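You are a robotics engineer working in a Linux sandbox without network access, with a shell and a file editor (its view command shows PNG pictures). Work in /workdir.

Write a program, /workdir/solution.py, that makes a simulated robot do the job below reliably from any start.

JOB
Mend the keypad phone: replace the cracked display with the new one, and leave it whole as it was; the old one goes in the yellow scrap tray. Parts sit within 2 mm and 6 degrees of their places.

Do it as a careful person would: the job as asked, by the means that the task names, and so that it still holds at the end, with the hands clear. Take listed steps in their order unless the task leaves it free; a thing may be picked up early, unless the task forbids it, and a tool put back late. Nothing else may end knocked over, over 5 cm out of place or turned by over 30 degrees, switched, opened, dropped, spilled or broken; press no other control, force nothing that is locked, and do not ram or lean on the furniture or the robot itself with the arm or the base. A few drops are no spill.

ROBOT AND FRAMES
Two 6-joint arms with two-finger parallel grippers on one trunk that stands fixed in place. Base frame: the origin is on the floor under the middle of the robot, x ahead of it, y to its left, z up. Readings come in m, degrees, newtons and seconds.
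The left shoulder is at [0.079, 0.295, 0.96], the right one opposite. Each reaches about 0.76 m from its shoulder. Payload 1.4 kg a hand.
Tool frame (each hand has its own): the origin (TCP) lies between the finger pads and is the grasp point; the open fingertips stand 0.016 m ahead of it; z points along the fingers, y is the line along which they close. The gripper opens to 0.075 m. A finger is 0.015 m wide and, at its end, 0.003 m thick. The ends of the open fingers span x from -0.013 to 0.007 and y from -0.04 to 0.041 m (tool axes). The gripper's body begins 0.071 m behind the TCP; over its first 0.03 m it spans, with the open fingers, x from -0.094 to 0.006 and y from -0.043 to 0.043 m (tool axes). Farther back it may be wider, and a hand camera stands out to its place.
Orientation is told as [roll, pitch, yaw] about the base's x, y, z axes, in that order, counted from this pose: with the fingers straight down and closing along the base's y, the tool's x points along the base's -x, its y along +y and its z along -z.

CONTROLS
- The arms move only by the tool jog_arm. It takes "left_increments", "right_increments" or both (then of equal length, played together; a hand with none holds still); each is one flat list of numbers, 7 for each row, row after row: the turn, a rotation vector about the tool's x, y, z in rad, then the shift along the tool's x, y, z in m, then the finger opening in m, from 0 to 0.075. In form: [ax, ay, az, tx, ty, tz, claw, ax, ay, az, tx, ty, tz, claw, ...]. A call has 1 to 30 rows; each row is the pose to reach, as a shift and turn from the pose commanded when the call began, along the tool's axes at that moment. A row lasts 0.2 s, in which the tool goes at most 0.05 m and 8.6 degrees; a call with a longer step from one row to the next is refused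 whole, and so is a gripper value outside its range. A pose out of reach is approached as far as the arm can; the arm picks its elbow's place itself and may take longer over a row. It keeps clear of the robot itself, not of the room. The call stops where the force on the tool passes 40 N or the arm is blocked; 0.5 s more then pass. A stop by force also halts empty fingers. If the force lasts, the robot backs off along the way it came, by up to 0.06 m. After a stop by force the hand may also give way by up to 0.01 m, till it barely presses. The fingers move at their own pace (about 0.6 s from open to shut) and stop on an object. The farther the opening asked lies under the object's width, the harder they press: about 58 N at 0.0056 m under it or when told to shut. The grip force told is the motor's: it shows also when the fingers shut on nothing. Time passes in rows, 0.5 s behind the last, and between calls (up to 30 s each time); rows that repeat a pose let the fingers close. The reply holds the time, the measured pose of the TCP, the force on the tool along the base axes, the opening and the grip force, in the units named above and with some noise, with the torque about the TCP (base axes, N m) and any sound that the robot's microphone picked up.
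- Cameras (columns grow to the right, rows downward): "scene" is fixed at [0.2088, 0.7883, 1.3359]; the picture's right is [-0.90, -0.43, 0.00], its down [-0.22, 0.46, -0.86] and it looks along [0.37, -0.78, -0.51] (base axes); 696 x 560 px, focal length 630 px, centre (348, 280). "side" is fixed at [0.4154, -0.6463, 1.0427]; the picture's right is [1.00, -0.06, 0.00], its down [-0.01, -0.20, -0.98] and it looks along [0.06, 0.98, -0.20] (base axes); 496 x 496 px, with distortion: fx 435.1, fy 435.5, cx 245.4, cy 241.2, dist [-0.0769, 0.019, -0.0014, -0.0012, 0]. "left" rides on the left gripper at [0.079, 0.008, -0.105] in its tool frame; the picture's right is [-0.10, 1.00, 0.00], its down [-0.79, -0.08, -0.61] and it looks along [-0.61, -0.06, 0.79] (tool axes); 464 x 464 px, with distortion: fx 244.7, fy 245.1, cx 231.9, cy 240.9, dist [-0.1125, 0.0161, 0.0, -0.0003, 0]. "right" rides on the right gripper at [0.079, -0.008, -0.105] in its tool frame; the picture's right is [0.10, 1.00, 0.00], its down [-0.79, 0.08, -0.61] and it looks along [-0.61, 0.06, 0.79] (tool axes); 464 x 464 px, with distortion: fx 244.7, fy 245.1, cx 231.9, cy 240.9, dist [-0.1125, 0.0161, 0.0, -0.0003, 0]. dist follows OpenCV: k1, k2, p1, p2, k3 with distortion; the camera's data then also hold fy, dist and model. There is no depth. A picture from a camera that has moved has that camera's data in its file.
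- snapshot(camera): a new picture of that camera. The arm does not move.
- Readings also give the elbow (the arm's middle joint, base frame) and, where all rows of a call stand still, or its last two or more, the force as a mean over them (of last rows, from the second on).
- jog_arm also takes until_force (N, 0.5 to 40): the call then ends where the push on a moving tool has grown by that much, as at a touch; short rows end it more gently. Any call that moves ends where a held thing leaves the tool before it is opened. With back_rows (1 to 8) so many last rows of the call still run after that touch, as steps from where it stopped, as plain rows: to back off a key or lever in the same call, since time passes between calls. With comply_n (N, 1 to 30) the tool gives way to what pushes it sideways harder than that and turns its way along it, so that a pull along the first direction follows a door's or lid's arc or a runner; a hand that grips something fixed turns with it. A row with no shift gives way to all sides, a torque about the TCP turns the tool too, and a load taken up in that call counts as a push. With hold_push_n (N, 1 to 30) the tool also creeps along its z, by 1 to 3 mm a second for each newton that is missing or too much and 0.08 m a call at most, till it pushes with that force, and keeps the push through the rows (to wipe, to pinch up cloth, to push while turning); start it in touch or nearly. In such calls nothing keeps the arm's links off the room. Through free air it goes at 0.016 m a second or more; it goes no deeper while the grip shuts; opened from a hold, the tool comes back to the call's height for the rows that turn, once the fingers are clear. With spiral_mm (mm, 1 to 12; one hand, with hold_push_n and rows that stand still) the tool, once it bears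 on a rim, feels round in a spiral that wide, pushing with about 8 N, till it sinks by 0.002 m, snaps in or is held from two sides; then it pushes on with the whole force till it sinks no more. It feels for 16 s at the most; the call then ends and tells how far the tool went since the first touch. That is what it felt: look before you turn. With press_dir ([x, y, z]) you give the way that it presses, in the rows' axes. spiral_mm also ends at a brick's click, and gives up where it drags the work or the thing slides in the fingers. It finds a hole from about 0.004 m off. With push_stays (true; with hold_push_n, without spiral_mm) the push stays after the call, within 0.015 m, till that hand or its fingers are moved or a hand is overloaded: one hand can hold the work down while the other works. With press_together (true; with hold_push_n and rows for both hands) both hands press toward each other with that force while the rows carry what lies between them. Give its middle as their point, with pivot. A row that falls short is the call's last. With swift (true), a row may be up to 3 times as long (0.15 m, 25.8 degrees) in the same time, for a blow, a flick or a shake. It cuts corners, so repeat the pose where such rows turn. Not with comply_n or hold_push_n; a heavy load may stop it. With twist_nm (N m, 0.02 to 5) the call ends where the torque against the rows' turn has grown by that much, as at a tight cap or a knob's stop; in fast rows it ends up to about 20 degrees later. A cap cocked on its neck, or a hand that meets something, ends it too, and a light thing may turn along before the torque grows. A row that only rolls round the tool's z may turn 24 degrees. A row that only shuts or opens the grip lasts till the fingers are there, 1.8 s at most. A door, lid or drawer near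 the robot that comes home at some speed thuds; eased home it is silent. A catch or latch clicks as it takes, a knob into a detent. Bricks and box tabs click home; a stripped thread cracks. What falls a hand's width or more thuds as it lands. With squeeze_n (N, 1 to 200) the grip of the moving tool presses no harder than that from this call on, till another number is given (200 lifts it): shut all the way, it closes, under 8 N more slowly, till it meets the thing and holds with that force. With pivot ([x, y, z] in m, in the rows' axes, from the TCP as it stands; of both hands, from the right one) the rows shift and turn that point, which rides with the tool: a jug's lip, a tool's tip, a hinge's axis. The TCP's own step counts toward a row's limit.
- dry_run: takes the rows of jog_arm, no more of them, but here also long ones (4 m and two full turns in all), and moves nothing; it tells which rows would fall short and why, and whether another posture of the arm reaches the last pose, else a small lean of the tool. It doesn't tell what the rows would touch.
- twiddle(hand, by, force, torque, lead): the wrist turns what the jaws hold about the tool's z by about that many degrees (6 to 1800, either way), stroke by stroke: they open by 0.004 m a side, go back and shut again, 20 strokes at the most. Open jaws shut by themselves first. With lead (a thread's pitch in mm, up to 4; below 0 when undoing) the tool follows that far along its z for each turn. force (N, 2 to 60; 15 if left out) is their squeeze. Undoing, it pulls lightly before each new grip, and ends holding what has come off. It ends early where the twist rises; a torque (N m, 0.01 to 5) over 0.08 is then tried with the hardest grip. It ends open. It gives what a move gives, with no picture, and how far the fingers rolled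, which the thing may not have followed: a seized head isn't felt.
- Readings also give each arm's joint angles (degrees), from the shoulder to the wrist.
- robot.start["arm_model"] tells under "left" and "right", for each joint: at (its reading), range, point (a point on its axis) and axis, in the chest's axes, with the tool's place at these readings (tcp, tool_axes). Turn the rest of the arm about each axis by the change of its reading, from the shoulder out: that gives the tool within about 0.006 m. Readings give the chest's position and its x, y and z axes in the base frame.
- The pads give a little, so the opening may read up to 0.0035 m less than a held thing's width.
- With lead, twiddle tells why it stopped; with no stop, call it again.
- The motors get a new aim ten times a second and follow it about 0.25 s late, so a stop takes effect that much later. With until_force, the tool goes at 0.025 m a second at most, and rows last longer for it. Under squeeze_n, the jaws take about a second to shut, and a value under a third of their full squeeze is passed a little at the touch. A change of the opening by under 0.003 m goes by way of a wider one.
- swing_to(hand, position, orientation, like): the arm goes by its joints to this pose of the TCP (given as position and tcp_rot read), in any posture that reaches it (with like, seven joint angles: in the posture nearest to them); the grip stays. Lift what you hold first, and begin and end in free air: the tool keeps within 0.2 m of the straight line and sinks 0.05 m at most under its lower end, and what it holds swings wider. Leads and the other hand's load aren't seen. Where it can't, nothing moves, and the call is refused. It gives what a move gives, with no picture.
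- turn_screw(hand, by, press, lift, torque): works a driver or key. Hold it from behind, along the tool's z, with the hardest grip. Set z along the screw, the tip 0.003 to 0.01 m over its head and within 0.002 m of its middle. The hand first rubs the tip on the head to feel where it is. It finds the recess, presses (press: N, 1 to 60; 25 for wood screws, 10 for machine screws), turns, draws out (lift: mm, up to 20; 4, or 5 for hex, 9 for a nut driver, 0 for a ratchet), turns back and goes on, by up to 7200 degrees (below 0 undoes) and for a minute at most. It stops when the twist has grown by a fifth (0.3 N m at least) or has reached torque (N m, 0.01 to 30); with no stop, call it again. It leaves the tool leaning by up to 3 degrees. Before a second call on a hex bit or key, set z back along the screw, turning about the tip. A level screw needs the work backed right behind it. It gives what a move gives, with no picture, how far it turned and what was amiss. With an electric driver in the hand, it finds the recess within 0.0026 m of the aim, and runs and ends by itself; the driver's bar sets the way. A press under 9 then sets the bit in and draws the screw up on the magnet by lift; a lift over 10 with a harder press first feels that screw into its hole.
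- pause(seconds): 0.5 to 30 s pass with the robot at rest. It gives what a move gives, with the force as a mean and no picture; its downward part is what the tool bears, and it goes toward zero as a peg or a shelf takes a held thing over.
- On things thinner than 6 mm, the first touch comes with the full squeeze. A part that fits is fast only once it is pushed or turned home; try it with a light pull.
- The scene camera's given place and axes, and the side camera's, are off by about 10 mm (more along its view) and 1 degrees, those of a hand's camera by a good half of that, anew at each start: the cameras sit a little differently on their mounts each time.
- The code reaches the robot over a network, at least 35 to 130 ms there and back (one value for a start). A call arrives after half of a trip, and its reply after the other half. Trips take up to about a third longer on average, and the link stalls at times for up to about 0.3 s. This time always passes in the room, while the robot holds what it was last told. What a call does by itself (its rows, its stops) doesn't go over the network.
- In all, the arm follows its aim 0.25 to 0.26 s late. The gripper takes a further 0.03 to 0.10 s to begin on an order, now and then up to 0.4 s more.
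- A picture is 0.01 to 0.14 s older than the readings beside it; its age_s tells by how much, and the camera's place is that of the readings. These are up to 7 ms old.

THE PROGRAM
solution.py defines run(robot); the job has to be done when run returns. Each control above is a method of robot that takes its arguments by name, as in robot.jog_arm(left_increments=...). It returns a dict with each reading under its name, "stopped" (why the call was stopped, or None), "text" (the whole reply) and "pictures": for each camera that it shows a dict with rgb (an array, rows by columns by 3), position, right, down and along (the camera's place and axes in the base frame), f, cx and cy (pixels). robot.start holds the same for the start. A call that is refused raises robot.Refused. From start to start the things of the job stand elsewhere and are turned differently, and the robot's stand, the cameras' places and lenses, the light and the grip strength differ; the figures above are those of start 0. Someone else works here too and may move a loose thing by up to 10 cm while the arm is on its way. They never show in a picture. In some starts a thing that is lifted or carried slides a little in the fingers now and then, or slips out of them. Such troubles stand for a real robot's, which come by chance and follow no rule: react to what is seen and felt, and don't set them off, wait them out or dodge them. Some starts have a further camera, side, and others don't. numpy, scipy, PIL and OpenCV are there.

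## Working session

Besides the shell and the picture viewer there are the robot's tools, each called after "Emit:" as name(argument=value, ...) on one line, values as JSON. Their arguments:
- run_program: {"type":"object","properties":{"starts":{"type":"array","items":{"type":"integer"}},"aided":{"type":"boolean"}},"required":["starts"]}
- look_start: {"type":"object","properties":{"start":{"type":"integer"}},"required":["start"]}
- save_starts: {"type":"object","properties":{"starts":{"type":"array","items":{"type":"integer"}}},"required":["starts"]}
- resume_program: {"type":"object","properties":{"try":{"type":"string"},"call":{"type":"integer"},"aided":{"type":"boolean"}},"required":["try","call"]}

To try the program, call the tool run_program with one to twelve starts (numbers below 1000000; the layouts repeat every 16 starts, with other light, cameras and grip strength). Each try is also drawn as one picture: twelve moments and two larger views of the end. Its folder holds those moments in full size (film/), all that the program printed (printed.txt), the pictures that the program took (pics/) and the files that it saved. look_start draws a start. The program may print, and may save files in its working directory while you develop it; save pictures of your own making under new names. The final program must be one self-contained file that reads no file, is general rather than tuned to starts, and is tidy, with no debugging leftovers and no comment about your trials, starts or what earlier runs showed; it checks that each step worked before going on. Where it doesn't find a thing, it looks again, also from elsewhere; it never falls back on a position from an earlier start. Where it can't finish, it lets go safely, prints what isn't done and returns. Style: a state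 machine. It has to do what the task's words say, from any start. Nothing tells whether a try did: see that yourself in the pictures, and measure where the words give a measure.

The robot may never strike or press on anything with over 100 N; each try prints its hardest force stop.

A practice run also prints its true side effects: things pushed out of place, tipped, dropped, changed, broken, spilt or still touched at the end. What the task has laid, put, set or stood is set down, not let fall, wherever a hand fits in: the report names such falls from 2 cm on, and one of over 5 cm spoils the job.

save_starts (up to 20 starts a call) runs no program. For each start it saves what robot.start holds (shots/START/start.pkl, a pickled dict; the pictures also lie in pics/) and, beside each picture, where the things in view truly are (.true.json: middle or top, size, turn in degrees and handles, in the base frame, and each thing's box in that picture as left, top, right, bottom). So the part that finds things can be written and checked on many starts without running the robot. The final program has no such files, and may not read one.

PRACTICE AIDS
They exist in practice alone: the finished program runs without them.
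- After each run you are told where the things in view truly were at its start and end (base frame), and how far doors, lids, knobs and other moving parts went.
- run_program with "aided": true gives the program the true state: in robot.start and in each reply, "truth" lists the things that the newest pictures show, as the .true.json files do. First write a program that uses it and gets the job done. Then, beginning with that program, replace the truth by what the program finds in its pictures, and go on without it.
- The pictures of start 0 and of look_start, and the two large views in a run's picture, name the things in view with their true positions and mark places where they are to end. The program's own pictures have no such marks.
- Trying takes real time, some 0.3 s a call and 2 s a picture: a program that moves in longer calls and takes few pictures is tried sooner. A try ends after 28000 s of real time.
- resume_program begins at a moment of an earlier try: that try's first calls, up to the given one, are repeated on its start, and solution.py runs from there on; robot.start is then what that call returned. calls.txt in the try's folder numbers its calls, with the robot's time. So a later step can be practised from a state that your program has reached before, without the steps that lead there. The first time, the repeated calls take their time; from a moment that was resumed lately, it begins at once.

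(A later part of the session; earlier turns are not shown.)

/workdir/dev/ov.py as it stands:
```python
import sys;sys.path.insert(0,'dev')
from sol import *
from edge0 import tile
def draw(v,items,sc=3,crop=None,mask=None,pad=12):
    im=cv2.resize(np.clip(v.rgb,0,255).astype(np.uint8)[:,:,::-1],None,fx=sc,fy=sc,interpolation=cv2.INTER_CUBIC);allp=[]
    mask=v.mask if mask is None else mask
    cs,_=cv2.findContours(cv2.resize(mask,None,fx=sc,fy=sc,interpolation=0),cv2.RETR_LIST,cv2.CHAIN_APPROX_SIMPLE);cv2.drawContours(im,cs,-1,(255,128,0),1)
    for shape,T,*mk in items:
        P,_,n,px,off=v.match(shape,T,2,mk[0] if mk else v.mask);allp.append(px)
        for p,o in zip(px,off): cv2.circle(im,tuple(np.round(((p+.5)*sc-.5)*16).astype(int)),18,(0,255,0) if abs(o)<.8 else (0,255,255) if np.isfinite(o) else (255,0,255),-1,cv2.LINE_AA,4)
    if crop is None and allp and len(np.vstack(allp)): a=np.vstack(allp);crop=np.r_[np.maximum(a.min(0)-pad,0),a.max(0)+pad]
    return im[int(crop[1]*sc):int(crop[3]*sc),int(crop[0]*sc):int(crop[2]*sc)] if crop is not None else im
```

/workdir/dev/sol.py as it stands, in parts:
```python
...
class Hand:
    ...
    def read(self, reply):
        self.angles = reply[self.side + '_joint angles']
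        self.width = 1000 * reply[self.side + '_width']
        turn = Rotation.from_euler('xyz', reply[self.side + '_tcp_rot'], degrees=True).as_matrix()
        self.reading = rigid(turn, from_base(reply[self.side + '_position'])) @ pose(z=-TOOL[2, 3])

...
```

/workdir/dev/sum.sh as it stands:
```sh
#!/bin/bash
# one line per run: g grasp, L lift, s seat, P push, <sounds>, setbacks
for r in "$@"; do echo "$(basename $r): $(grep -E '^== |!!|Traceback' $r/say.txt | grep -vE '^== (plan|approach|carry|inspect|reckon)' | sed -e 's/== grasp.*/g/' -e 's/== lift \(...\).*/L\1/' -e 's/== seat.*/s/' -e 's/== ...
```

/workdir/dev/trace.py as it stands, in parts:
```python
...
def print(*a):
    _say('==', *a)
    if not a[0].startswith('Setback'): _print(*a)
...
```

View /workdir/runs/051_start196/film.png

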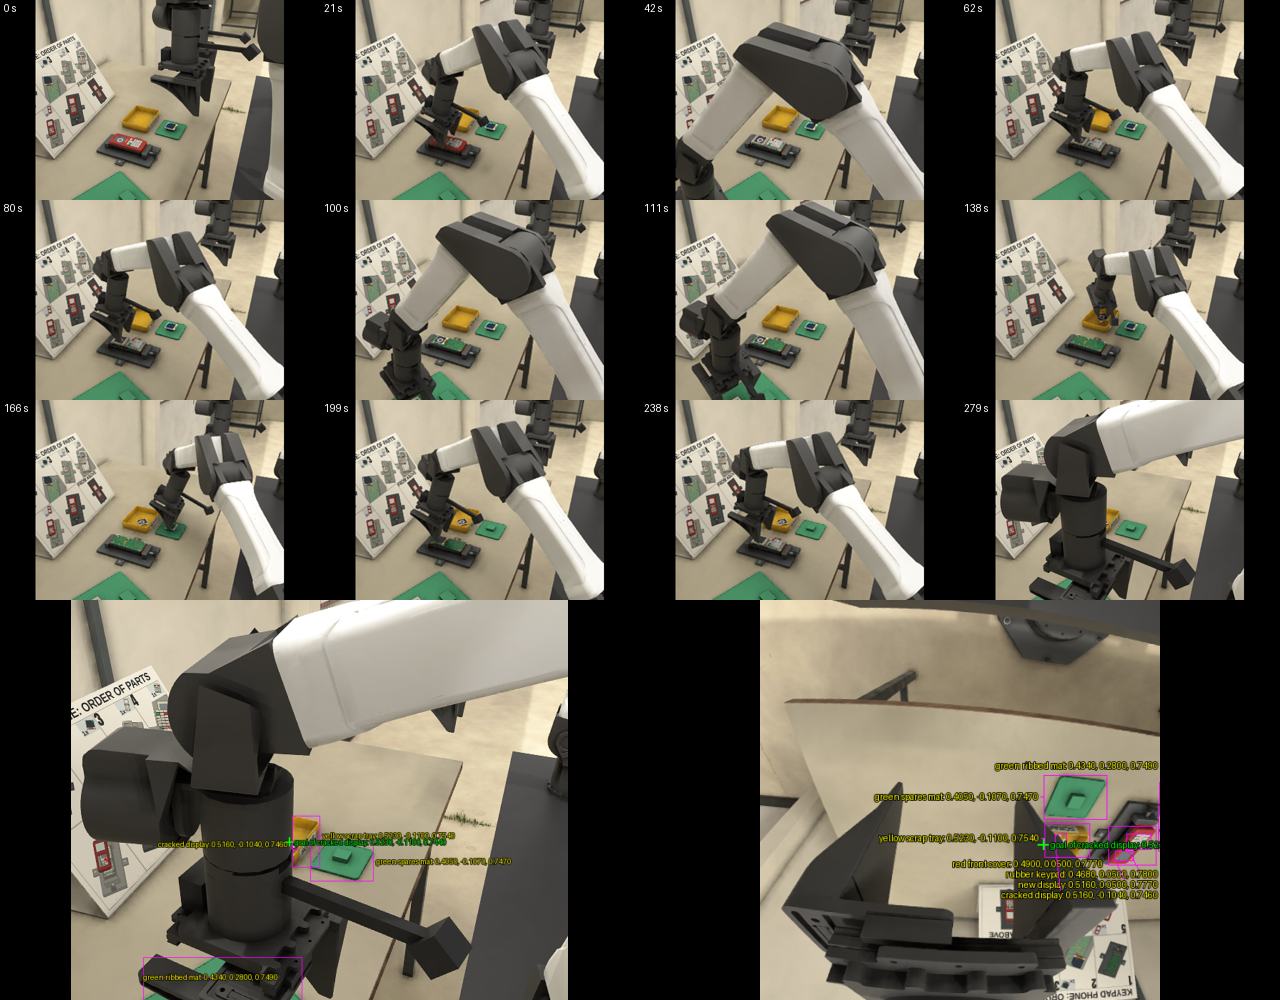

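```bash
cd /workdir; r=051_start202; n=$(grep -n "== divert" runs/$r/say.txt | head -1 | cut -d: -f1); sed -n "$((n-36)),+44p" runs/$r/say.txt | sed -e 's/grip \[.*rise/rise/' -e 's/  */ /g' -e 's/\[ /[/g' -e 's/ \]/]/g' | cut -c1-170
```

```text
 hand in part [-4.1 0.9 22.3 -1. -3.1 0.2] rise -4.3 lean [-0.7 5.3 -0.]
 seat error [-0.4 0. 0.4 0.1 0.1 0.3]
== advance new display
== plan display frame
 hold 0 [0.0, np.float64(3.6)] left [18. 0. 2.7 0. 0. 0.] stop None
== approach display frame
131 swing [511.2 143.9 816.8] [-2.2 -8.2 2.] -> [511.5 143.6 816.4] [-2.2, -8.1, 1.9] 195.1
132 l approach.travel t 198.0 [482.6 365.2 52.3 -0.7 1. -22.4] err [-3.3 -0.7 -3.7] lag [-0.1 -2.1 -4.9] F [5.3, -0.9, -0.4] w 53.0 el 78
 133 RIBBED_MAT reach 35 OK 96/97 x1 d [0. 0.2 0.1 -0.1 -0.1 -0.] 0.0
 133 FRAME reach 25 OK 182/182 x1 d [-0.2 0.2 0.1 -0.2 0.1 0.] 0.0
 hand in part [14.3 -2. 41.1 -0.1 0.7 -0.1] rise -4.4 lean [-0.6 5.3 -0.]
== grasp display frame
134 l grasp.creep t 202.1 [486.3 365.3 25.9 -0.6 0.3 -22.3] err [0.3 0.2 0.4] lag [2.8 0.3 6.1] F [-1.6, -0.9, 0.6] w 53.0 el 79
 135 RIBBED_MAT reach 8 OK 65/65 x1 d [-0.5 0.6 -0.7 -0.4 -0.1 0.1] 0.0
 135 FRAME reach 12 OK 182/182 x1 d [0.6 -0.6 -0.1 0.4 -0.1 -0.1] 0.1
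 hand in part [18.1 -0.1 15.9 0. 0.1 0.] rise -3.7 lean [-0.3 5.2 0.]
136 l grasp.creep t 204.6 [487.4 365.4 16.1 -0.2 -0. -22.3] err [1.3 0.6 1.2] lag [4.1 0.3 6.9] F [-0.5, 0.2, 1.4] w 53.0 el 80
 137 RIBBED_MAT reach 8 OK 59/59 x1 d [0.3 -0.3 0.1 -0.1 -0.2 0.1] 0.1
 137 FRAME reach 12 OK 182/182 x1 d [0.2 -0.1 0.1 0.1 0.2 -0.1] 0.1
 hand in part [18.5 0.7 5.2 0.1 -0.4 0.] rise -3.8 lean [-0. 5.3 0.]
138 l grasp.nudge t 205.8 [487. 365.5 14.6 -0.1 0.2 -22.3] lag [3.7 0.4 7.1] F [-0.3, 0.2, 1.9] w 53.0 el 80
139 l grasp.nudge t 206.8 [486.8 365. 13.3 -0.1 0.2 -22.3] lag [3.5 -0.1 6.5] F [-0.2, -0.3, -0.1] w 53.0 el 81
140 l relax.press t 208.1 [486.1 364.9 14.3 -0.2 0.3 -22.4] lag [-1.5 -0.4 -0.4] F [-0.7, 0.0, -0.7] w 53.0 el 81
141 l grasp.grip t 209.5 [486.2 365.4 14.2 -0.1 0.3 -22.3] lag [-1.4 0.1 -0.5] F [0.8, 0.3, -0.1] w 39.3 el 81
 142 RIBBED_MAT reach 8 OK 57/57 x1 d [0.3 0.1 0.2 -0. -0. -0.1] 0.0
 142 FRAME reach 12 OK 159/160 x1 d [-0.1 0.3 0.7 -0.3 -0.2 -0.1] 0.0
 hand in part [17.2 0. 2.2 0.4 -0. 0.3] rise -4.0 lean [-0. 5.3 0.]
== lift display frame
143 l lift.move t 212.2 [482.4 365.2 33.7 -0.6 1.1 -22.3] err [-3. -1.5 -3.9] lag [-5.5 -0.5 -9.6] F [0.0, -0.3, -2.0] w 39.3 el 79
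== reckon display frame
== carry display frame
144 l travel.move t 213.2 [480. 365.2 45.5 -0.9 1.7 -22.2] err [-2.3 -1. -2.5] lag [-4.5 -0.2 -8.2] F [0.0, -0.4, -1.5] w 39.3 el 78
145 l carry.travel t 216.1 [508.7 142.9 63.3 0.3 0.1 1.5] err [-0.4 0.5 0.3] lag [1.4 1. 3.5] F [-7.4, 2.3, 0.2] w 39.3 el 54
 146 FRAME reach 15 OK 137/161 x3 d [0.5 -0. -2.8 0.4 -4.6 0.3] 0.1
 held [17.1 0. 3.6 -0. 4.5 0.]
 146 VICE reach 35 OK 112/112 x1 d [-0.8 0.9 -1.7 0.7 0.1 -0.1] 0.0
== divert display frame
== carry display frame
147 l carry.travel t 222.6 [484.2 366.1 43.9 0.1 4.6 -22.4] err [-1.3 0.6 -4.1] lag [1.3 -1.8 1.4] F [-4.1, -1.0, 0.5] w 39.3 el 72
 148 FRAME reach 15 OK 139/161 x1 d [0.1 0. 0.3 0.2 -0.7 -0.] 0.0
 held [17.1 0. 3. -0.3 5.3 0.]
 148 RIBBED_MAT reach 35 OK 89/89 x1 d [-0.7 -0.7 0.6 0. -0.2 -0.] 0.0
== set_down display frame
149 l set_down.creep t 225.5 [483. 364.2 27. -0.5 5.4 -22.6] err [-0.9 -0.9 -1.6] lag [-0.6 -0.4 3.1] F [-6.9, -0.7, 0.7] w 39.3 el 72
 150 FRAME reach 15 OK 158/161 x1 d [-0. -0. 0.2 -0.1 -0. -0.] 0.0
```

Emit:
run_program(starts=[205,206,207,208,209,210,211,212,213,214,215,216])

```text
start 205: the program ran to its end; ended at 271 s after 170 calls; force stops 0; side effects: none; picture: runs/052_start205/film.png
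truly, at the start (base frame, m): rubber keypad middle [0.418, 0.0, 0.78], turned -90.0 degrees; new display middle [0.363, -0.223, 0.756], turned -81.0 degrees; steel display frame middle [0.44, 0.0, 0.777], turned -90.0 degrees; red front cover middle [0.44, 0.0, 0.777], turned -90.0 degrees; cracked display middle [0.466, 0.0, 0.777], turned -90.0 degrees; yellow scrap tray top [0.55, -0.152, 0.744], turned -112.0 degrees; green spares mat middle [0.363, -0.223, 0.747], turned -81.0 degrees; yellow scrap tray middle [0.55, -0.152, 0.754], turned -112.0 degrees; green ribbed mat middle [0.451, 0.238, 0.749], turned -79.0 degrees
truly, at the end (base frame, m): rubber keypad middle [0.418, 0.0, 0.78], turned -90.0 degrees; new display middle [0.466, 0.0, 0.777], turned -91.0 degrees; steel display frame middle [0.44, 0.0, 0.777], turned -90.0 degrees; red front cover middle [0.44, 0.0, 0.777], turned -90.0 degrees; cracked display middle [0.543, -0.154, 0.746], turned -75.0 degrees; yellow scrap tray top [0.55, -0.152, 0.744], turned -112.0 degrees; green spares mat middle [0.363, -0.223, 0.747], turned -81.0 degrees; green ribbed mat middle [0.451, 0.238, 0.749], turned -79.0 degrees; yellow scrap tray middle [0.55, -0.152, 0.754], turned -112.0 degrees

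start 206: the program ran to its end; ended at 254 s after 163 calls; force stops 0; side effects: none; picture: runs/052_start206/film.png
truly, at the start (base frame, m): rubber keypad middle [0.468, 0.2, 0.78], turned -90.0 degrees; new display middle [0.394, 0.029, 0.756], turned -61.0 degrees; steel display frame middle [0.49, 0.2, 0.777], turned -90.0 degrees; red front cover middle [0.49, 0.2, 0.777], turned -90.0 degrees; cracked display middle [0.516, 0.2, 0.777], turned -90.0 degrees; yellow scrap tray top [0.536, 0.033, 0.744], turned -79.0 degrees; green spares mat middle [0.394, 0.029, 0.747], turned -61.0 degrees; yellow scrap tray middle [0.536, 0.033, 0.754], turned -79.0 degrees; green ribbed mat middle [0.468, 0.439, 0.749], turned -70.0 degrees
truly, at the end (base frame, m): rubber keypad middle [0.468, 0.2, 0.78], turned -90.0 degrees; new display middle [0.516, 0.2, 0.777], turned -90.0 degrees; steel display frame middle [0.49, 0.2, 0.777], turned -90.0 degrees; red front cover middle [0.49, 0.2, 0.777], turned -90.0 degrees; cracked display middle [0.53, 0.034, 0.746], turned -118.0 degrees; yellow scrap tray top [0.536, 0.033, 0.744], turned -79.0 degrees; green ribbed mat middle [0.468, 0.439, 0.749], turned -70.0 degrees; green spares mat middle [0.394, 0.029, 0.747], turned -61.0 degrees

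start 207: the program ran to its end; ended at 300 s after 203 calls; force stops 0; side effects: none; picture: runs/052_start207/film.png
truly, at the start (base frame, m): rubber keypad middle [0.368, 0.1, 0.78], turned -90.0 degrees; new display middle [0.27, -0.03, 0.756], turned -61.0 degrees; steel display frame middle [0.39, 0.1, 0.777], turned -90.0 degrees; red front cover middle [0.39, 0.1, 0.777], turned -90.0 degrees; cracked display middle [0.416, 0.1, 0.777], turned -90.0 degrees; yellow scrap tray top [0.447, -0.047, 0.744], turned -107.0 degrees; green spares mat middle [0.27, -0.03, 0.747], turned -61.0 degrees; yellow scrap tray middle [0.447, -0.047, 0.754], turned -107.0 degrees; green ribbed mat middle [0.412, 0.33, 0.749], turned -88.0 degrees; keypad phone leaflet middle [0.649, 0.016, 0.873], turned -85.0 degrees
truly, at the end (base frame, m): rubber keypad middle [0.368, 0.1, 0.78], turned -90.0 degrees; new display middle [0.416, 0.1, 0.777], turned -90.0 degrees; steel display frame middle [0.39, 0.1, 0.777], turned -90.0 degrees; red front cover middle [0.39, 0.1, 0.777], turned -90.0 degrees; cracked display middle [0.437, -0.035, 0.746], turned -133.0 degrees; yellow scrap tray top [0.447, -0.047, 0.744], turned -107.0 degrees; green ribbed mat middle [0.412, 0.33, 0.749], turned -88.0 degrees; green spares mat middle [0.27, -0.03, 0.747], turned -61.0 degrees; yellow scrap tray middle [0.447, -0.047, 0.754], turned -107.0 degrees

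start 208: the program ran to its end; ended at 290 s after 183 calls; force stops 0; side effects: none; picture: runs/052_start208/film.png
truly, at the start (base frame, m): rubber keypad middle [0.518, 0.2, 0.78], turned -90.0 degrees; new display middle [0.448, -0.021, 0.756], turned -63.0 degrees; steel display frame middle [0.54, 0.2, 0.777], turned -90.0 degrees; red front cover middle [0.54, 0.2, 0.777], turned -90.0 degrees; cracked display middle [0.566, 0.2, 0.777], turned -90.0 degrees; yellow scrap tray top [0.586, -0.029, 0.744], turned -81.0 degrees; green spares mat middle [0.448, -0.021, 0.747], turned -63.0 degrees; yellow scrap tray middle [0.586, -0.029, 0.754], turned -81.0 degrees; green ribbed mat middle [0.548, 0.462, 0.749], turned -89.0 degrees
truly, at the end (base frame, m): rubber keypad middle [0.518, 0.2, 0.78], turned -90.0 degrees; new display middle [0.566, 0.2, 0.777], turned -89.0 degrees; steel display frame middle [0.54, 0.2, 0.777], turned -90.0 degrees; red front cover middle [0.54, 0.2, 0.777], turned -90.0 degrees; cracked display middle [0.579, -0.025, 0.746], turned -119.0 degrees; yellow scrap tray top [0.586, -0.029, 0.744], turned -81.0 degrees; green ribbed mat middle [0.548, 0.462, 0.749], turned -89.0 degrees; green spares mat middle [0.448, -0.021, 0.747], turned -63.0 degrees

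start 209: the program ran to its end; ended at 399 s after 251 calls; force stops 0; side effects: none; picture: runs/052_start209/film.png
truly, at the start (base frame, m): rubber keypad middle [0.468, 0.2, 0.78], turned -90.0 degrees; new display middle [0.38, 0.077, 0.756], turned -109.0 degrees; red front cover middle [0.49, 0.2, 0.777], turned -90.0 degrees; cracked display middle [0.516, 0.2, 0.777], turned -90.0 degrees; yellow scrap tray top [0.542, 0.03, 0.744], turned -105.0 degrees; green spares mat middle [0.38, 0.077, 0.747], turned -109.0 degrees; yellow scrap tray middle [0.542, 0.03, 0.754], turned -105.0 degrees; green ribbed mat middle [0.435, 0.454, 0.749], turned -104.0 degrees
truly, at the end (base frame, m): rubber keypad middle [0.468, 0.2, 0.78], turned -90.0 degrees; new display middle [0.516, 0.2, 0.777], turned -90.0 degrees; steel display frame middle [0.49, 0.2, 0.777], turned -90.0 degrees; red front cover middle [0.49, 0.2, 0.777], turned -90.0 degrees; cracked display middle [0.531, 0.038, 0.746], turned -121.0 degrees; yellow scrap tray top [0.541, 0.03, 0.744], turned -105.0 degrees; green ribbed mat middle [0.435, 0.454, 0.749], turned -104.0 degrees; green spares mat middle [0.38, 0.077, 0.747], turned -109.0 degrees

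start 210: the program ran to its end; ended at 242 s after 160 calls; force stops 0; side effects: none; picture: runs/052_start210/film.png
truly, at the start (base frame, m): rubber keypad middle [0.368, 0.1, 0.78], turned -90.0 degrees; new display middle [0.263, -0.047, 0.756], turned -112.0 degrees; steel display frame middle [0.39, 0.1, 0.777], turned -90.0 degrees; red front cover middle [0.39, 0.1, 0.777], turned -90.0 degrees; cracked display middle [0.416, 0.1, 0.777], turned -90.0 degrees; yellow scrap tray top [0.439, -0.085, 0.744], turned -89.0 degrees; green spares mat middle [0.263, -0.047, 0.747], turned -112.0 degrees; yellow scrap tray middle [0.439, -0.085, 0.754], turned -89.0 degrees; green ribbed mat middle [0.352, 0.355, 0.749], turned -115.0 degrees; keypad phone leaflet middle [0.682, 0.116, 0.873], turned -87.0 degrees
truly, at the end (base frame, m): rubber keypad middle [0.368, 0.1, 0.78], turned -90.0 degrees; new display middle [0.416, 0.1, 0.777], turned -90.0 degrees; steel display frame middle [0.39, 0.1, 0.777], turned -90.0 degrees; red front cover middle [0.39, 0.1, 0.777], turned -90.0 degrees; cracked display middle [0.433, -0.077, 0.746], turned -139.0 degrees; yellow scrap tray top [0.439, -0.085, 0.744], turned -89.0 degrees; green ribbed mat middle [0.352, 0.355, 0.749], turned -115.0 degrees; green spares mat middle [0.263, -0.047, 0.747], turned -112.0 degrees; yellow scrap tray middle [0.439, -0.085, 0.754], turned -89.0 degrees

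start 211: the program ran to its end; ended at 285 s after 191 calls; force stops 0; side effects: none; picture: runs/052_start211/film.png
truly, at the start (base frame, m): rubber keypad middle [0.418, 0.2, 0.78], turned -90.0 degrees; new display middle [0.35, -0.022, 0.756], turned -69.0 degrees; steel display frame middle [0.44, 0.2, 0.777], turned -90.0 degrees; red front cover middle [0.44, 0.2, 0.777], turned -90.0 degrees; cracked display middle [0.466, 0.2, 0.777], turned -90.0 degrees; yellow scrap tray top [0.492, -0.028, 0.744], turned -109.0 degrees; green spares mat middle [0.35, -0.022, 0.747], turned -69.0 degrees; yellow scrap tray middle [0.492, -0.028, 0.754], turned -109.0 degrees; green ribbed mat middle [0.383, 0.407, 0.749], turned -78.0 degrees
truly, at the end (base frame, m): rubber keypad middle [0.418, 0.2, 0.78], turned -90.0 degrees; new display middle [0.466, 0.2, 0.777], turned -89.0 degrees; steel display frame middle [0.44, 0.2, 0.777], turned -90.0 degrees; red front cover middle [0.44, 0.2, 0.777], turned -90.0 degrees; cracked display middle [0.484, -0.021, 0.746], turned -130.0 degrees; yellow scrap tray top [0.492, -0.028, 0.744], turned -109.0 degrees; green ribbed mat middle [0.383, 0.407, 0.749], turned -78.0 degrees; green spares mat middle [0.35, -0.022, 0.747], turned -69.0 degrees; yellow scrap tray middle [0.492, -0.028, 0.754], turned -109.0 degrees

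start 212: the program ran to its end; ended at 470 s after 301 calls; force stops 0; side effects: none; picture: runs/052_start212/film.png
truly, at the start (base frame, m): rubber keypad middle [0.468, 0.05, 0.78], turned -90.0 degrees; new display middle [0.405, -0.108, 0.756], turned -91.0 degrees; steel display frame middle [0.49, 0.05, 0.777], turned -90.0 degrees; red front cover middle [0.49, 0.05, 0.777], turned -90.0 degrees; cracked display middle [0.516, 0.05, 0.777], turned -90.0 degrees; yellow scrap tray top [0.525, -0.113, 0.744], turned -90.0 degrees; green spares mat middle [0.405, -0.108, 0.747], turned -91.0 degrees; green ribbed mat middle [0.434, 0.28, 0.749], turned -115.0 degrees; yellow scrap tray middle [0.525, -0.113, 0.754], turned -90.0 degrees
truly, at the end (base frame, m): rubber keypad middle [0.468, 0.05, 0.78], turned -90.0 degrees; new display middle [0.516, 0.05, 0.777], turned -90.0 degrees; steel display frame middle [0.49, 0.05, 0.777], turned -90.0 degrees; red front cover middle [0.49, 0.05, 0.777], turned -90.0 degrees; cracked display middle [0.515, -0.105, 0.746], turned -135.0 degrees; yellow scrap tray top [0.524, -0.111, 0.744], turned -90.0 degrees; green ribbed mat middle [0.434, 0.28, 0.749], turned -115.0 degrees; green spares mat middle [0.405, -0.108, 0.747], turned -91.0 degrees; yellow scrap tray middle [0.524, -0.111, 0.754], turned -90.0 degrees

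start 213: the program ran to its end; ended at 350 s after 196 calls; force stops 0; side effects: none; picture: runs/052_start213/film.png
truly, at the start (base frame, m): rubber keypad middle [0.468, 0.1, 0.78], turned -90.0 degrees; new display middle [0.391, -0.06, 0.756], turned -81.0 degrees; steel display frame middle [0.49, 0.1, 0.777], turned -90.0 degrees; red front cover middle [0.49, 0.1, 0.777], turned -90.0 degrees; cracked display middle [0.516, 0.1, 0.777], turned -90.0 degrees; yellow scrap tray top [0.594, -0.132, 0.744], turned -73.0 degrees; green spares mat middle [0.391, -0.06, 0.747], turned -81.0 degrees; yellow scrap tray middle [0.594, -0.132, 0.754], turned -73.0 degrees; green ribbed mat middle [0.548, 0.363, 0.749], turned -104.0 degrees
truly, at the end (base frame, m): rubber keypad middle [0.468, 0.1, 0.78], turned -90.0 degrees; new display middle [0.516, 0.1, 0.777], turned -90.0 degrees; steel display frame middle [0.49, 0.1, 0.777], turned -90.0 degrees; red front cover middle [0.49, 0.1, 0.777], turned -90.0 degrees; cracked display middle [0.584, -0.137, 0.746], turned -70.0 degrees; yellow scrap tray top [0.593, -0.132, 0.744], turned -72.0 degrees; green ribbed mat middle [0.548, 0.363, 0.749], turned -104.0 degrees; green spares mat middle [0.391, -0.06, 0.747], turned -81.0 degrees; yellow scrap tray middle [0.593, -0.132, 0.754], turned -72.0 degrees

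start 214: the program ran to its end; ended at 257 s after 164 calls; force stops 0; side effects: none; picture: runs/052_start214/film.png
truly, at the start (base frame, m): rubber keypad middle [0.418, 0.2, 0.78], turned -90.0 degrees; new display middle [0.379, 0.06, 0.756], turned -56.0 degrees; steel display frame middle [0.44, 0.2, 0.777], turned -90.0 degrees; red front cover middle [0.44, 0.2, 0.777], turned -90.0 degrees; cracked display middle [0.466, 0.2, 0.777], turned -90.0 degrees; yellow scrap tray top [0.522, 0.074, 0.744], turned -92.0 degrees; green spares mat middle [0.379, 0.06, 0.747], turned -56.0 degrees; green ribbed mat middle [0.408, 0.418, 0.749], turned -67.0 degrees; yellow scrap tray middle [0.522, 0.074, 0.754], turned -92.0 degrees
truly, at the end (base frame, m): rubber keypad middle [0.418, 0.2, 0.78], turned -90.0 degrees; new display middle [0.466, 0.2, 0.777], turned -89.0 degrees; steel display frame middle [0.44, 0.2, 0.777], turned -90.0 degrees; red front cover middle [0.44, 0.2, 0.777], turned -90.0 degrees; cracked display middle [0.514, 0.08, 0.746], turned -117.0 degrees; yellow scrap tray top [0.522, 0.074, 0.744], turned -92.0 degrees; green ribbed mat middle [0.408, 0.418, 0.749], turned -67.0 degrees; green spares mat middle [0.379, 0.06, 0.747], turned -56.0 degrees; yellow scrap tray middle [0.522, 0.074, 0.754], turned -92.0 degrees

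start 215: the program ran to its end; ended at 251 s after 164 calls; force stops 0; side effects: none; picture: runs/052_start215/film.png
truly, at the start (base frame, m): rubber keypad middle [0.418, 0.15, 0.78], turned -90.0 degrees; new display middle [0.377, -0.047, 0.756], turned -90.0 degrees; red front cover middle [0.44, 0.15, 0.777], turned -90.0 degrees; cracked display middle [0.466, 0.15, 0.777], turned -90.0 degrees; yellow scrap tray top [0.521, -0.024, 0.744], turned -80.0 degrees; green spares mat middle [0.377, -0.047, 0.747], turned -90.0 degrees; green ribbed mat middle [0.375, 0.364, 0.749], turned -77.0 degrees; yellow scrap tray middle [0.521, -0.024, 0.754], turned -80.0 degrees
truly, at the end (base frame, m): rubber keypad middle [0.418, 0.15, 0.78], turned -90.0 degrees; new display middle [0.466, 0.15, 0.777], turned -90.0 degrees; steel display frame middle [0.44, 0.15, 0.777], turned -90.0 degrees; red front cover middle [0.44, 0.15, 0.777], turned -90.0 degrees; cracked display middle [0.513, -0.018, 0.746], turned -123.0 degrees; yellow scrap tray top [0.521, -0.023, 0.744], turned -80.0 degrees; green ribbed mat middle [0.375, 0.364, 0.749], turned -77.0 degrees; green spares mat middle [0.377, -0.047, 0.747], turned -90.0 degrees; yellow scrap tray middle [0.521, -0.023, 0.754], turned -80.0 degrees

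start 216: the program ran to its end; ended at 247 s after 161 calls; force stops 0; side effects: none; picture: runs/052_start216/film.png
truly, at the start (base frame, m): rubber keypad middle [0.368, 0.2, 0.78], turned -90.0 degrees; new display middle [0.319, 0.058, 0.756], turned -64.0 degrees; red front cover middle [0.39, 0.2, 0.777], turned -90.0 degrees; cracked display middle [0.416, 0.2, 0.777], turned -90.0 degrees; yellow scrap tray top [0.497, -0.021, 0.744], turned -97.0 degrees; green spares mat middle [0.319, 0.058, 0.747], turned -64.0 degrees; green ribbed mat middle [0.453, 0.46, 0.749], turned -104.0 degrees; yellow scrap tray middle [0.497, -0.021, 0.754], turned -97.0 degrees; keypad phone leaflet middle [0.695, 0.285, 0.873], turned -92.0 degrees
truly, at the end (base frame, m): rubber keypad middle [0.368, 0.2, 0.78], turned -90.0 degrees; new display middle [0.416, 0.2, 0.777], turned -90.0 degrees; steel display frame middle [0.39, 0.2, 0.777], turned -90.0 degrees; red front cover middle [0.39, 0.2, 0.777], turned -90.0 degrees; cracked display middle [0.488, -0.014, 0.746], turned -128.0 degrees; yellow scrap tray top [0.497, -0.021, 0.744], turned -97.0 degrees; green ribbed mat middle [0.453, 0.46, 0.749], turned -104.0 degrees; green spares mat middle [0.319, 0.058, 0.747], turned -64.0 degrees; yellow scrap tray middle [0.497, -0.021, 0.754], turned -97.0 degrees; keypad phone leaflet middle [0.695, 0.285, 0.873], turned -92.0 degrees
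```

```bash
cd /workdir; dev/sum.sh runs/052* | cut -c1-400
```

```text
052_start205:  g Lcov <pop> d | g Ldis <pop> d | g Lcra <pop> d | g Lnew s P <snap> | g Ldis s P <snap> | g Lcov s P <snap> | END 
052_start206:  g Lcov <pop> d | g Ldis <pop> d | g Lcra <pop> d | g Lnew s P <snap> | g Ldis s P <snap> | g Lcov s P <snap> | END 
052_start207:  g Lcov <pop> d | g Ldis <pop> d | g <pop> Lcra d | g g Lnew s P <snap> <pop> g Lnew s P <snap> | g Ldis s P <snap> | g Lcov s P <snap> | END 
052_start208:  g Lcov <pop> d | g Ldis <pop> d | g Lcra <pop> d | g Lnew s P <snap> | g Ldis s P {the display frame catches on its way down.} s P <snap> | g Lcov s P <snap> | END 
052_start209:  g Lcov <pop> d | g Ldis <pop> d | g Lcra <pop> d | g Lnew s P <snap> | g Ldis {divert display frame} d g Ldis {divert display frame} d g Ldis s P <snap> | g g Lcov s P <snap> | END 
052_start210:  g Lcov <pop> d | g Ldis <pop> d | g Lcra <pop> d | g Lnew s P <snap> | g Ldis s P <snap> | g Lcov s P <snap> | END 
052_start211:  g Lcov <pop> d | g g g Ldis <pop> d | g Lcra <pop> d | g Lnew s P <snap> | g Ldis s P <snap> | g Lcov s P <snap> | END 
052_start212:  g <pop> Lcov d | g g g g Ldis <pop> d | g <pop> Lcra d | g g g Lnew s P {the new display catches on its way down.} {divert new display} d g g Lnew s P <snap> | g Ldis s P <snap> | g Lcov s P <snap> | END 
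052_start213:  g Lcov <pop> d | g Ldis <pop> d | g <pop> Lcra d g Lcra d | g Lnew s P <snap> | g Ldis s P <snap> | g Lcov s P <snap> | END 
052_start214:  g Lcov <pop> d | g <pop> Ldis d | g Lcra <pop> d | g Lnew s P <snap> | g Ldis s P <snap> | g Lcov s P <snap> | END 
052_start215:  g Lcov <pop> d | g <pop> Ldis d | g Lcra <pop> d | g Lnew s P <snap> | g Ldis s P <snap> | g Lcov s P <snap> | END 
052_start216:  g Lcov <pop> d | g Ldis <pop> d | g Lcra <pop> d | g Lnew s P <snap> | g Ldis s P <snap> | g Lcov s P <snap> | END 
```

```bash
cd /workdir; r=052_start209; grep -n -A1 -E "FRAME reach 15|== divert" runs/$r/say.txt | grep -E "held|divert" | sed -e 's/  */ /g' | cut -c1-100 | head -20; echo; r=052_start212; grep -E "grasp.grip|== (grasp|lift|plan|seat|divert|Setback)|hand in part" runs/$r/say.txt | sed -e 's/grip \[.*rise/rise/' -e 's/  */ /g' -e 's/\[ /[/g' -e 's/ \]/]/g' | cut -c1-130 | sed -n 9,42p
```

```text
108- held [16. 0. 3.5 -0.4 -3.6 -0.2]
113- held [16.1 0. 3.3 -0.4 -3.6 -0.2]
279- held [17. -0. 2.2 -0. 0.1 -0.3]
281:== divert display frame
285- held [17.1 0.1 2.5 0. -0.8 -0.2]
290- held [17.1 0.1 2.3 0. -0.7 -0.2]
333- held [16.3 -0.2 2.6 -0.8 1. -0.5]
335:== divert display frame
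339- held [16.5 0.1 3.1 -0.6 -0.2 -0.3]
344- held [16.6 0.1 2.9 -0.5 -0.2 -0.3]
387- held [16.4 0.1 2.9 1.4 -3. -0.8]
392- held [16.4 0. 3.2 1.6 -3.6 -0.9]
398- held [16.5 0.1 3.2 1.7 -3.9 -0.8]
404- held [16.4 0.1 3.3 1.7 -3.7 -0.8]

 hand in part [-2. -1.5 34.1 -1.1 -15.7 0.3] rise -8.0 lean [2.3 5.6 0.1]
== plan display frame
 hand in part [17.5 0.2 36.8 -0.5 -11.6 0.] rise -8.1 lean [2. 5.7 0.1]
== grasp display frame
 hand in part [16.7 0.9 14.9 -0.2 -12.2 -0.1] rise -7.7 lean [2.1 5.4 0.1]
 hand in part [20.7 -1.4 10.6 -0.4 -12.6 -0.] rise -7.8 lean [2.2 5.6 0.1]
42 l grasp.grip t 72.0 [515.8 35. 42.3 -0.1 -12.9 2.4] lag [-0.2 2.4 0.9] F [-6.1, 4.3, -0.5] w 38.7 el 58
 hand in part [23.3 -0.1 7. -0.1 -13. -0.1] rise -8.5 lean [2.2 5.6 0.1]
== plan display frame
 hand in part [17.9 0.3 40.1 -0.2 -12. 0.1] rise -8.5 lean [2.1 5.6 0.1]
== grasp display frame
 hand in part [18.8 -1. 18.5 -0.1 -12.4 -0.1] rise -7.6 lean [2.1 5.5 0.1]
 hand in part [17.2 -0.2 4.2 -0.3 -12. -0.1] rise -7.7 lean [1.9 5.5 0.1]
56 l grasp.grip t 90.1 [511.5 35.8 41.5 -0.3 -12.1 2.5] lag [0.5 0.9 0.2] F [3.5, -2.7, 0.7] w 38.9 el 59
 hand in part [18.3 0.2 6.1 -0.1 -12.1 -0.1] rise -8.3 lean [2. 5.6 0.1]
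== plan display frame
 hand in part [16.5 0.8 31.7 0.4 -11.7 0.] rise -8.7 lean [2.2 5.7 0.1]
== grasp display frame
 hand in part [18.6 0.7 17.1 -0.1 -12.2 0.2] rise -7.9 lean [2.3 5.6 0.1]
 hand in part [19.2 0.6 6.7 -0. -12.1 0.2] rise -7.7 lean [2.2 5.7 0.1]
72 l grasp.grip t 108.8 [511.6 35.4 37. -0.2 -12.1 2.6] lag [-1.8 0.2 -4.3] F [2.1, -0.6, 0.9] w 44.1 el 60
== plan display frame
 hand in part [16.2 1.5 32.7 0.1 -11.4 -0.2] rise -8.9 lean [2.1 5.7 0.1]
== grasp display frame
 hand in part [18.2 1.3 18.5 0.1 -12. 0.] rise -7.6 lean [2.2 5.6 0.1]
 hand in part [18.9 0.8 7.2 -0.2 -12.3 0.2] rise -7.5 lean [2.1 5.5 0.1]
86 l grasp.grip t 127.0 [512. 35.2 39.7 -0.2 -12.4 2.7] lag [0.1 -0.3 -0.8] F [-0.4, 0.8, 0.1] w 38.9 el 59
 hand in part [19.5 0.2 3.9 -0.4 -12.2 0.3] rise -8.5 lean [1.9 5.7 0.1]
== lift display frame
 hand in part [16.9 -0.8 34.6 -0.4 -12.5 0.2] rise -8.2 lean [1.8 6.2 0.1]
== plan cracked display
 hand in part [-1.1 2. 35.4 -0.1 -12.3 0.3] rise -8.1 lean [2. 5.8 0.1]
== grasp cracked display
 hand in part [0.4 0.8 17.4 -0.2 -12.5 0.2] rise -7.9 lean [2. 5.7 0.1]
```

```bash
cd /workdir; f(){ sed -e 's/grip \[.*rise/rise/' -e 's/  */ /g' -e 's/\[ /[/g' -e 's/ \]/]/g' | cut -c1-150; }; r=052_start209; sed -n '256,258p;274,284p;330,338p;384,392p' runs/$r/say.txt | f; echo; grep -E "hold 0" runs/$r/say.txt | f
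```

```text
117 l grasp.creep t 189.8 [449.2 455.5 26.6 -0.4 -3.8 -11.5] err [0.2 1.6 0.1] lag [2.8 2.3 5.6] F [2.2, 0.5, 1.2] w 52.7 el 78
 118 RIBBED_MAT reach 8 OK 79/85 x4 d [0.4 -0.8 -1.5 -0.3 -0.8 -0.] 0.2
 118 FRAME reach 12 OK 182/182 x1 d [0.7 0.5 1.2 0.3 0.6 -0.1] 0.0
== reckon display frame
== carry display frame
128 l travel.move t 202.2 [444.6 452.7 44.8 -0.7 -2.1 -11.8] err [-1.5 -0.5 -3.2] lag [-3.5 -0.9 -8.8] F [1.8, 0.1, -2.5] w 39.0 el 77
129 l carry.travel t 205.5 [505.2 200. 60.6 0.1 -3. 1.7] err [-1.5 -0.5 -2.4] lag [0.3 -0. 0.6] F [-2.1, 0.6, 0.7] w 39.0 el 56
 130 FRAME reach 15 OK 125/157 x10 d [0.3 0.1 -1. 0.2 -3.5 0.3] 0.5
 held [17. -0. 2.2 -0. 0.1 -0.3]
 130 VICE reach 35 OK 132/132 x1 d [-1.8 -0.8 -2.2 -0.3 0.9 -0.1] 0.0
== divert display frame
== carry display frame
131 l carry.travel t 214.3 [452.1 451.1 48.1 0. 0.2 -12.5] err [2.4 -0. 0.1] lag [4.6 -2.9 2.6] F [0.4, 0.3, -0.4] w 39.0 el 70
 132 FRAME reach 15 OK 148/159 x1 d [-0.1 -0.1 -0.1 -0.1 0.9 -0.1] 0.0
155 l travel.move t 246.6 [445.2 452.1 45.4 -0.4 -2.6 -12.] err [-1.2 -1.2 -2.6] lag [-3.4 -1.6 -8.2] F [2.3, 0.9, -0.8] w 38.9 el 78
156 l carry.travel t 249.7 [503.6 200.4 64.3 -0.4 -3.5 1.5] err [-1.7 0.3 1.3] lag [-0. 0.8 4.4] F [-6.8, 2.2, 0.4] w 38.9 el 58
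 157 FRAME reach 15 OK 122/158 x9 d [0.5 0.3 -1.3 0.3 -4.6 0.3] 0.4
 held [16.3 -0.2 2.6 -0.8 1. -0.5]
 157 VICE reach 35 OK 134/135 x1 d [-1.1 -0.4 -2.1 -0.2 1. 0.] 0.0
== divert display frame
== carry display frame
158 l carry.travel t 258.2 [446.6 454.7 48.8 -0.6 1.1 -12.6] err [-2.4 1.6 0.8] lag [0.3 -0.2 3.3] F [0.6, 0.4, 0.5] w 38.9 el 69
 159 FRAME reach 15 OK 152/158 x1 d [-0.2 -0.2 -0.1 -0.1 1.3 -0.3] 0.0
182 l travel.move t 292.0 [443.9 451.2 44.3 -0.6 -2.4 -12.2] err [-1.5 -1.4 -3.7] lag [-3.8 -1.7 -9.3] F [-1.1, -0.5, -2.5] w 39.2 el 78
183 l carry.travel t 295.2 [502.8 201.4 65.6 0.8 -3.6 0.5] err [-2.7 1.5 2.6] lag [-1. 2. 5.6] F [-6.6, 2.0, -0.4] w 39.2 el 58
 184 FRAME reach 15 OK 131/158 x9 d [0.3 -0.1 -0.2 -0.7 -0.9 -0.1] 0.3
 held [16.4 0.1 2.9 1.4 -3. -0.8]
 184 VICE reach 35 OK 135/135 x1 d [-1. 0.5 -2. -0.1 1. 0.] 0.0
== seat display frame
185 l seat.creep t 299.6 [504.4 200.8 45.4 1.3 -2.7 0.9] err [-1. 0.2 1.5] lag [0.7 -0.2 4.5] F [0.8, -0.2, 0.9] w 39.2 el 54
 186 FRAME reach 15 OK 153/159 x1 d [-0.1 0. -0.2 -0.1 0.5 0.1] 0.0
 held [16.4 0. 3.2 1.6 -3.6 -0.9]

 hold 0 [0.0, np.float64(7.2)] left [0. 0. 4.2 0. 0. 0.] stop None
 hold 0 [0.0, np.float64(4.2)] left [18. 0. 3.2 0. -4. 0.] stop None
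 hold 0 [0.0, 2.0] left [0. 0. 2.6 0. -8. 0.] stop None
 hold 0 [0.0, 2.0] left [0. 0. 3. 0. -8. 0.] stop None
 hold 0 [0.0, 2.0] left [18. 0. 3.2 0. -4. 0.] stop None
 hold 0 [0.0, np.float64(3.7)] left [18. 0. 3.2 0. -4. 0.] stop None
 hold 0 [0.0, np.float64(2.1)] left [18. 0. 3.2 0. -4. 0.] stop None
 hold 0 [0.0, np.float64(4.8)] left [0. 0. 4.2 0. 0. 0.] stop None
 hold 0 [0.7, np.float64(3.8)] left [0. 0. 4.2 0. 0. 0.] stop None
```

```bash
cd /workdir; cat > /tmp/h.py <<'E'
import glob,re,numpy as np
np.set_printoptions(precision=1,suppress=True,linewidth=160)
for name,lab in (('FRAME','display frame'),('COVER','cover'),('NEW_DISPLAY','new display')):
  out=[]
  for d in sorted(glob.glob('runs/03[5-8]*')+glob.glob('runs/04[35]*')+glob.glob('runs/05[12]*')):
    try: txt=open(d+'/say.txt').read()
    except: continue
    for m in re.finditer(r'== lift '+lab+r'\n(?:(?!== (?:grasp|search|recover)).*\n)*? +(\d+) '+name+r' reach 15 OK (\d+)/(\d+) x\d+ d \[(.*?)\]',txt):
        v=np.array(m.group(4).split(),float);out.append((d[5:],int(m.group(1)),int(m.group(2))/int(m.group(3)),v))
  p=np.array([o[3] for o in out])
  print(name,len(p),'pitch pct',np.percentile(p[:,4],[0,2,5,10,25,50,75,95,100]),'x',np.percentile(p[:,0],[0,5,50,95,100]))
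  print([(o[0][-3:],o[1],round(o[2],2),float(o[3][4])) for o in out if abs(o[3][4])>2.5])
E
python3 /tmp/h.py
```

```text
FRAME 207 pitch pct [-4.6 -3.5 -2.6 -0.9 -0.3  0.   0.2  0.6  1.2] x [-0.5 -0.3  0.   0.4  0.7]
[('t81', 47, 0.76, -4.5), ('100', 215, 0.83, -2.6), ('104', 47, 0.83, -3.1), ('112', 61, 0.82, -2.8), ('116', 60, 0.82, -2.6), ('153', 104, 0.84, -3.2), ('153', 217, 0.87, -3.3), ('199', 150, 0.8, -3.7), ('202', 146, 0.85, -4.6), ('209', 130, 0.8, -3.5), ('209', 157, 0.77, -4.6)]
COVER 200 pitch pct [-0.6 -0.4 -0.3 -0.2 -0.1  0.   0.1  0.7  3.5] x [-0.9 -0.7 -0.3  0.   0.2]
[('153', 422, 1.0, 3.5)]
NEW_DISPLAY 109 pitch pct [-2.5 -1.8 -1.4 -1.2 -1.  -0.7 -0.5  0.3  1.3] x [-1.2 -0.5  0.1  0.5  0.8]
[]
```

```bash
cd /workdir; python3 dev/fv.py 052_start209 126:FRAME 127:FRAME 130:FRAME 132:FRAME 157:FRAME 184:FRAME 2>&1 | tail -2; grep -E "^ +12[3-7] FRAME" runs/052_start209/say.txt
```

```text
      ~~^^^^
IndexError: list index out of range
      126 FRAME reach 12 OK 159/159 x1 d [-0.9 -0.2  0.4 -0.4 -0.1  0.3] 0.0
```

```bash
cd /workdir; python3 dev/fv.py 052_start209 126:FRAME 130:FRAME 132:FRAME 157:FRAME 184:FRAME 186:FRAME 2>&1 | tail -2
```

```text
(no output)
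```

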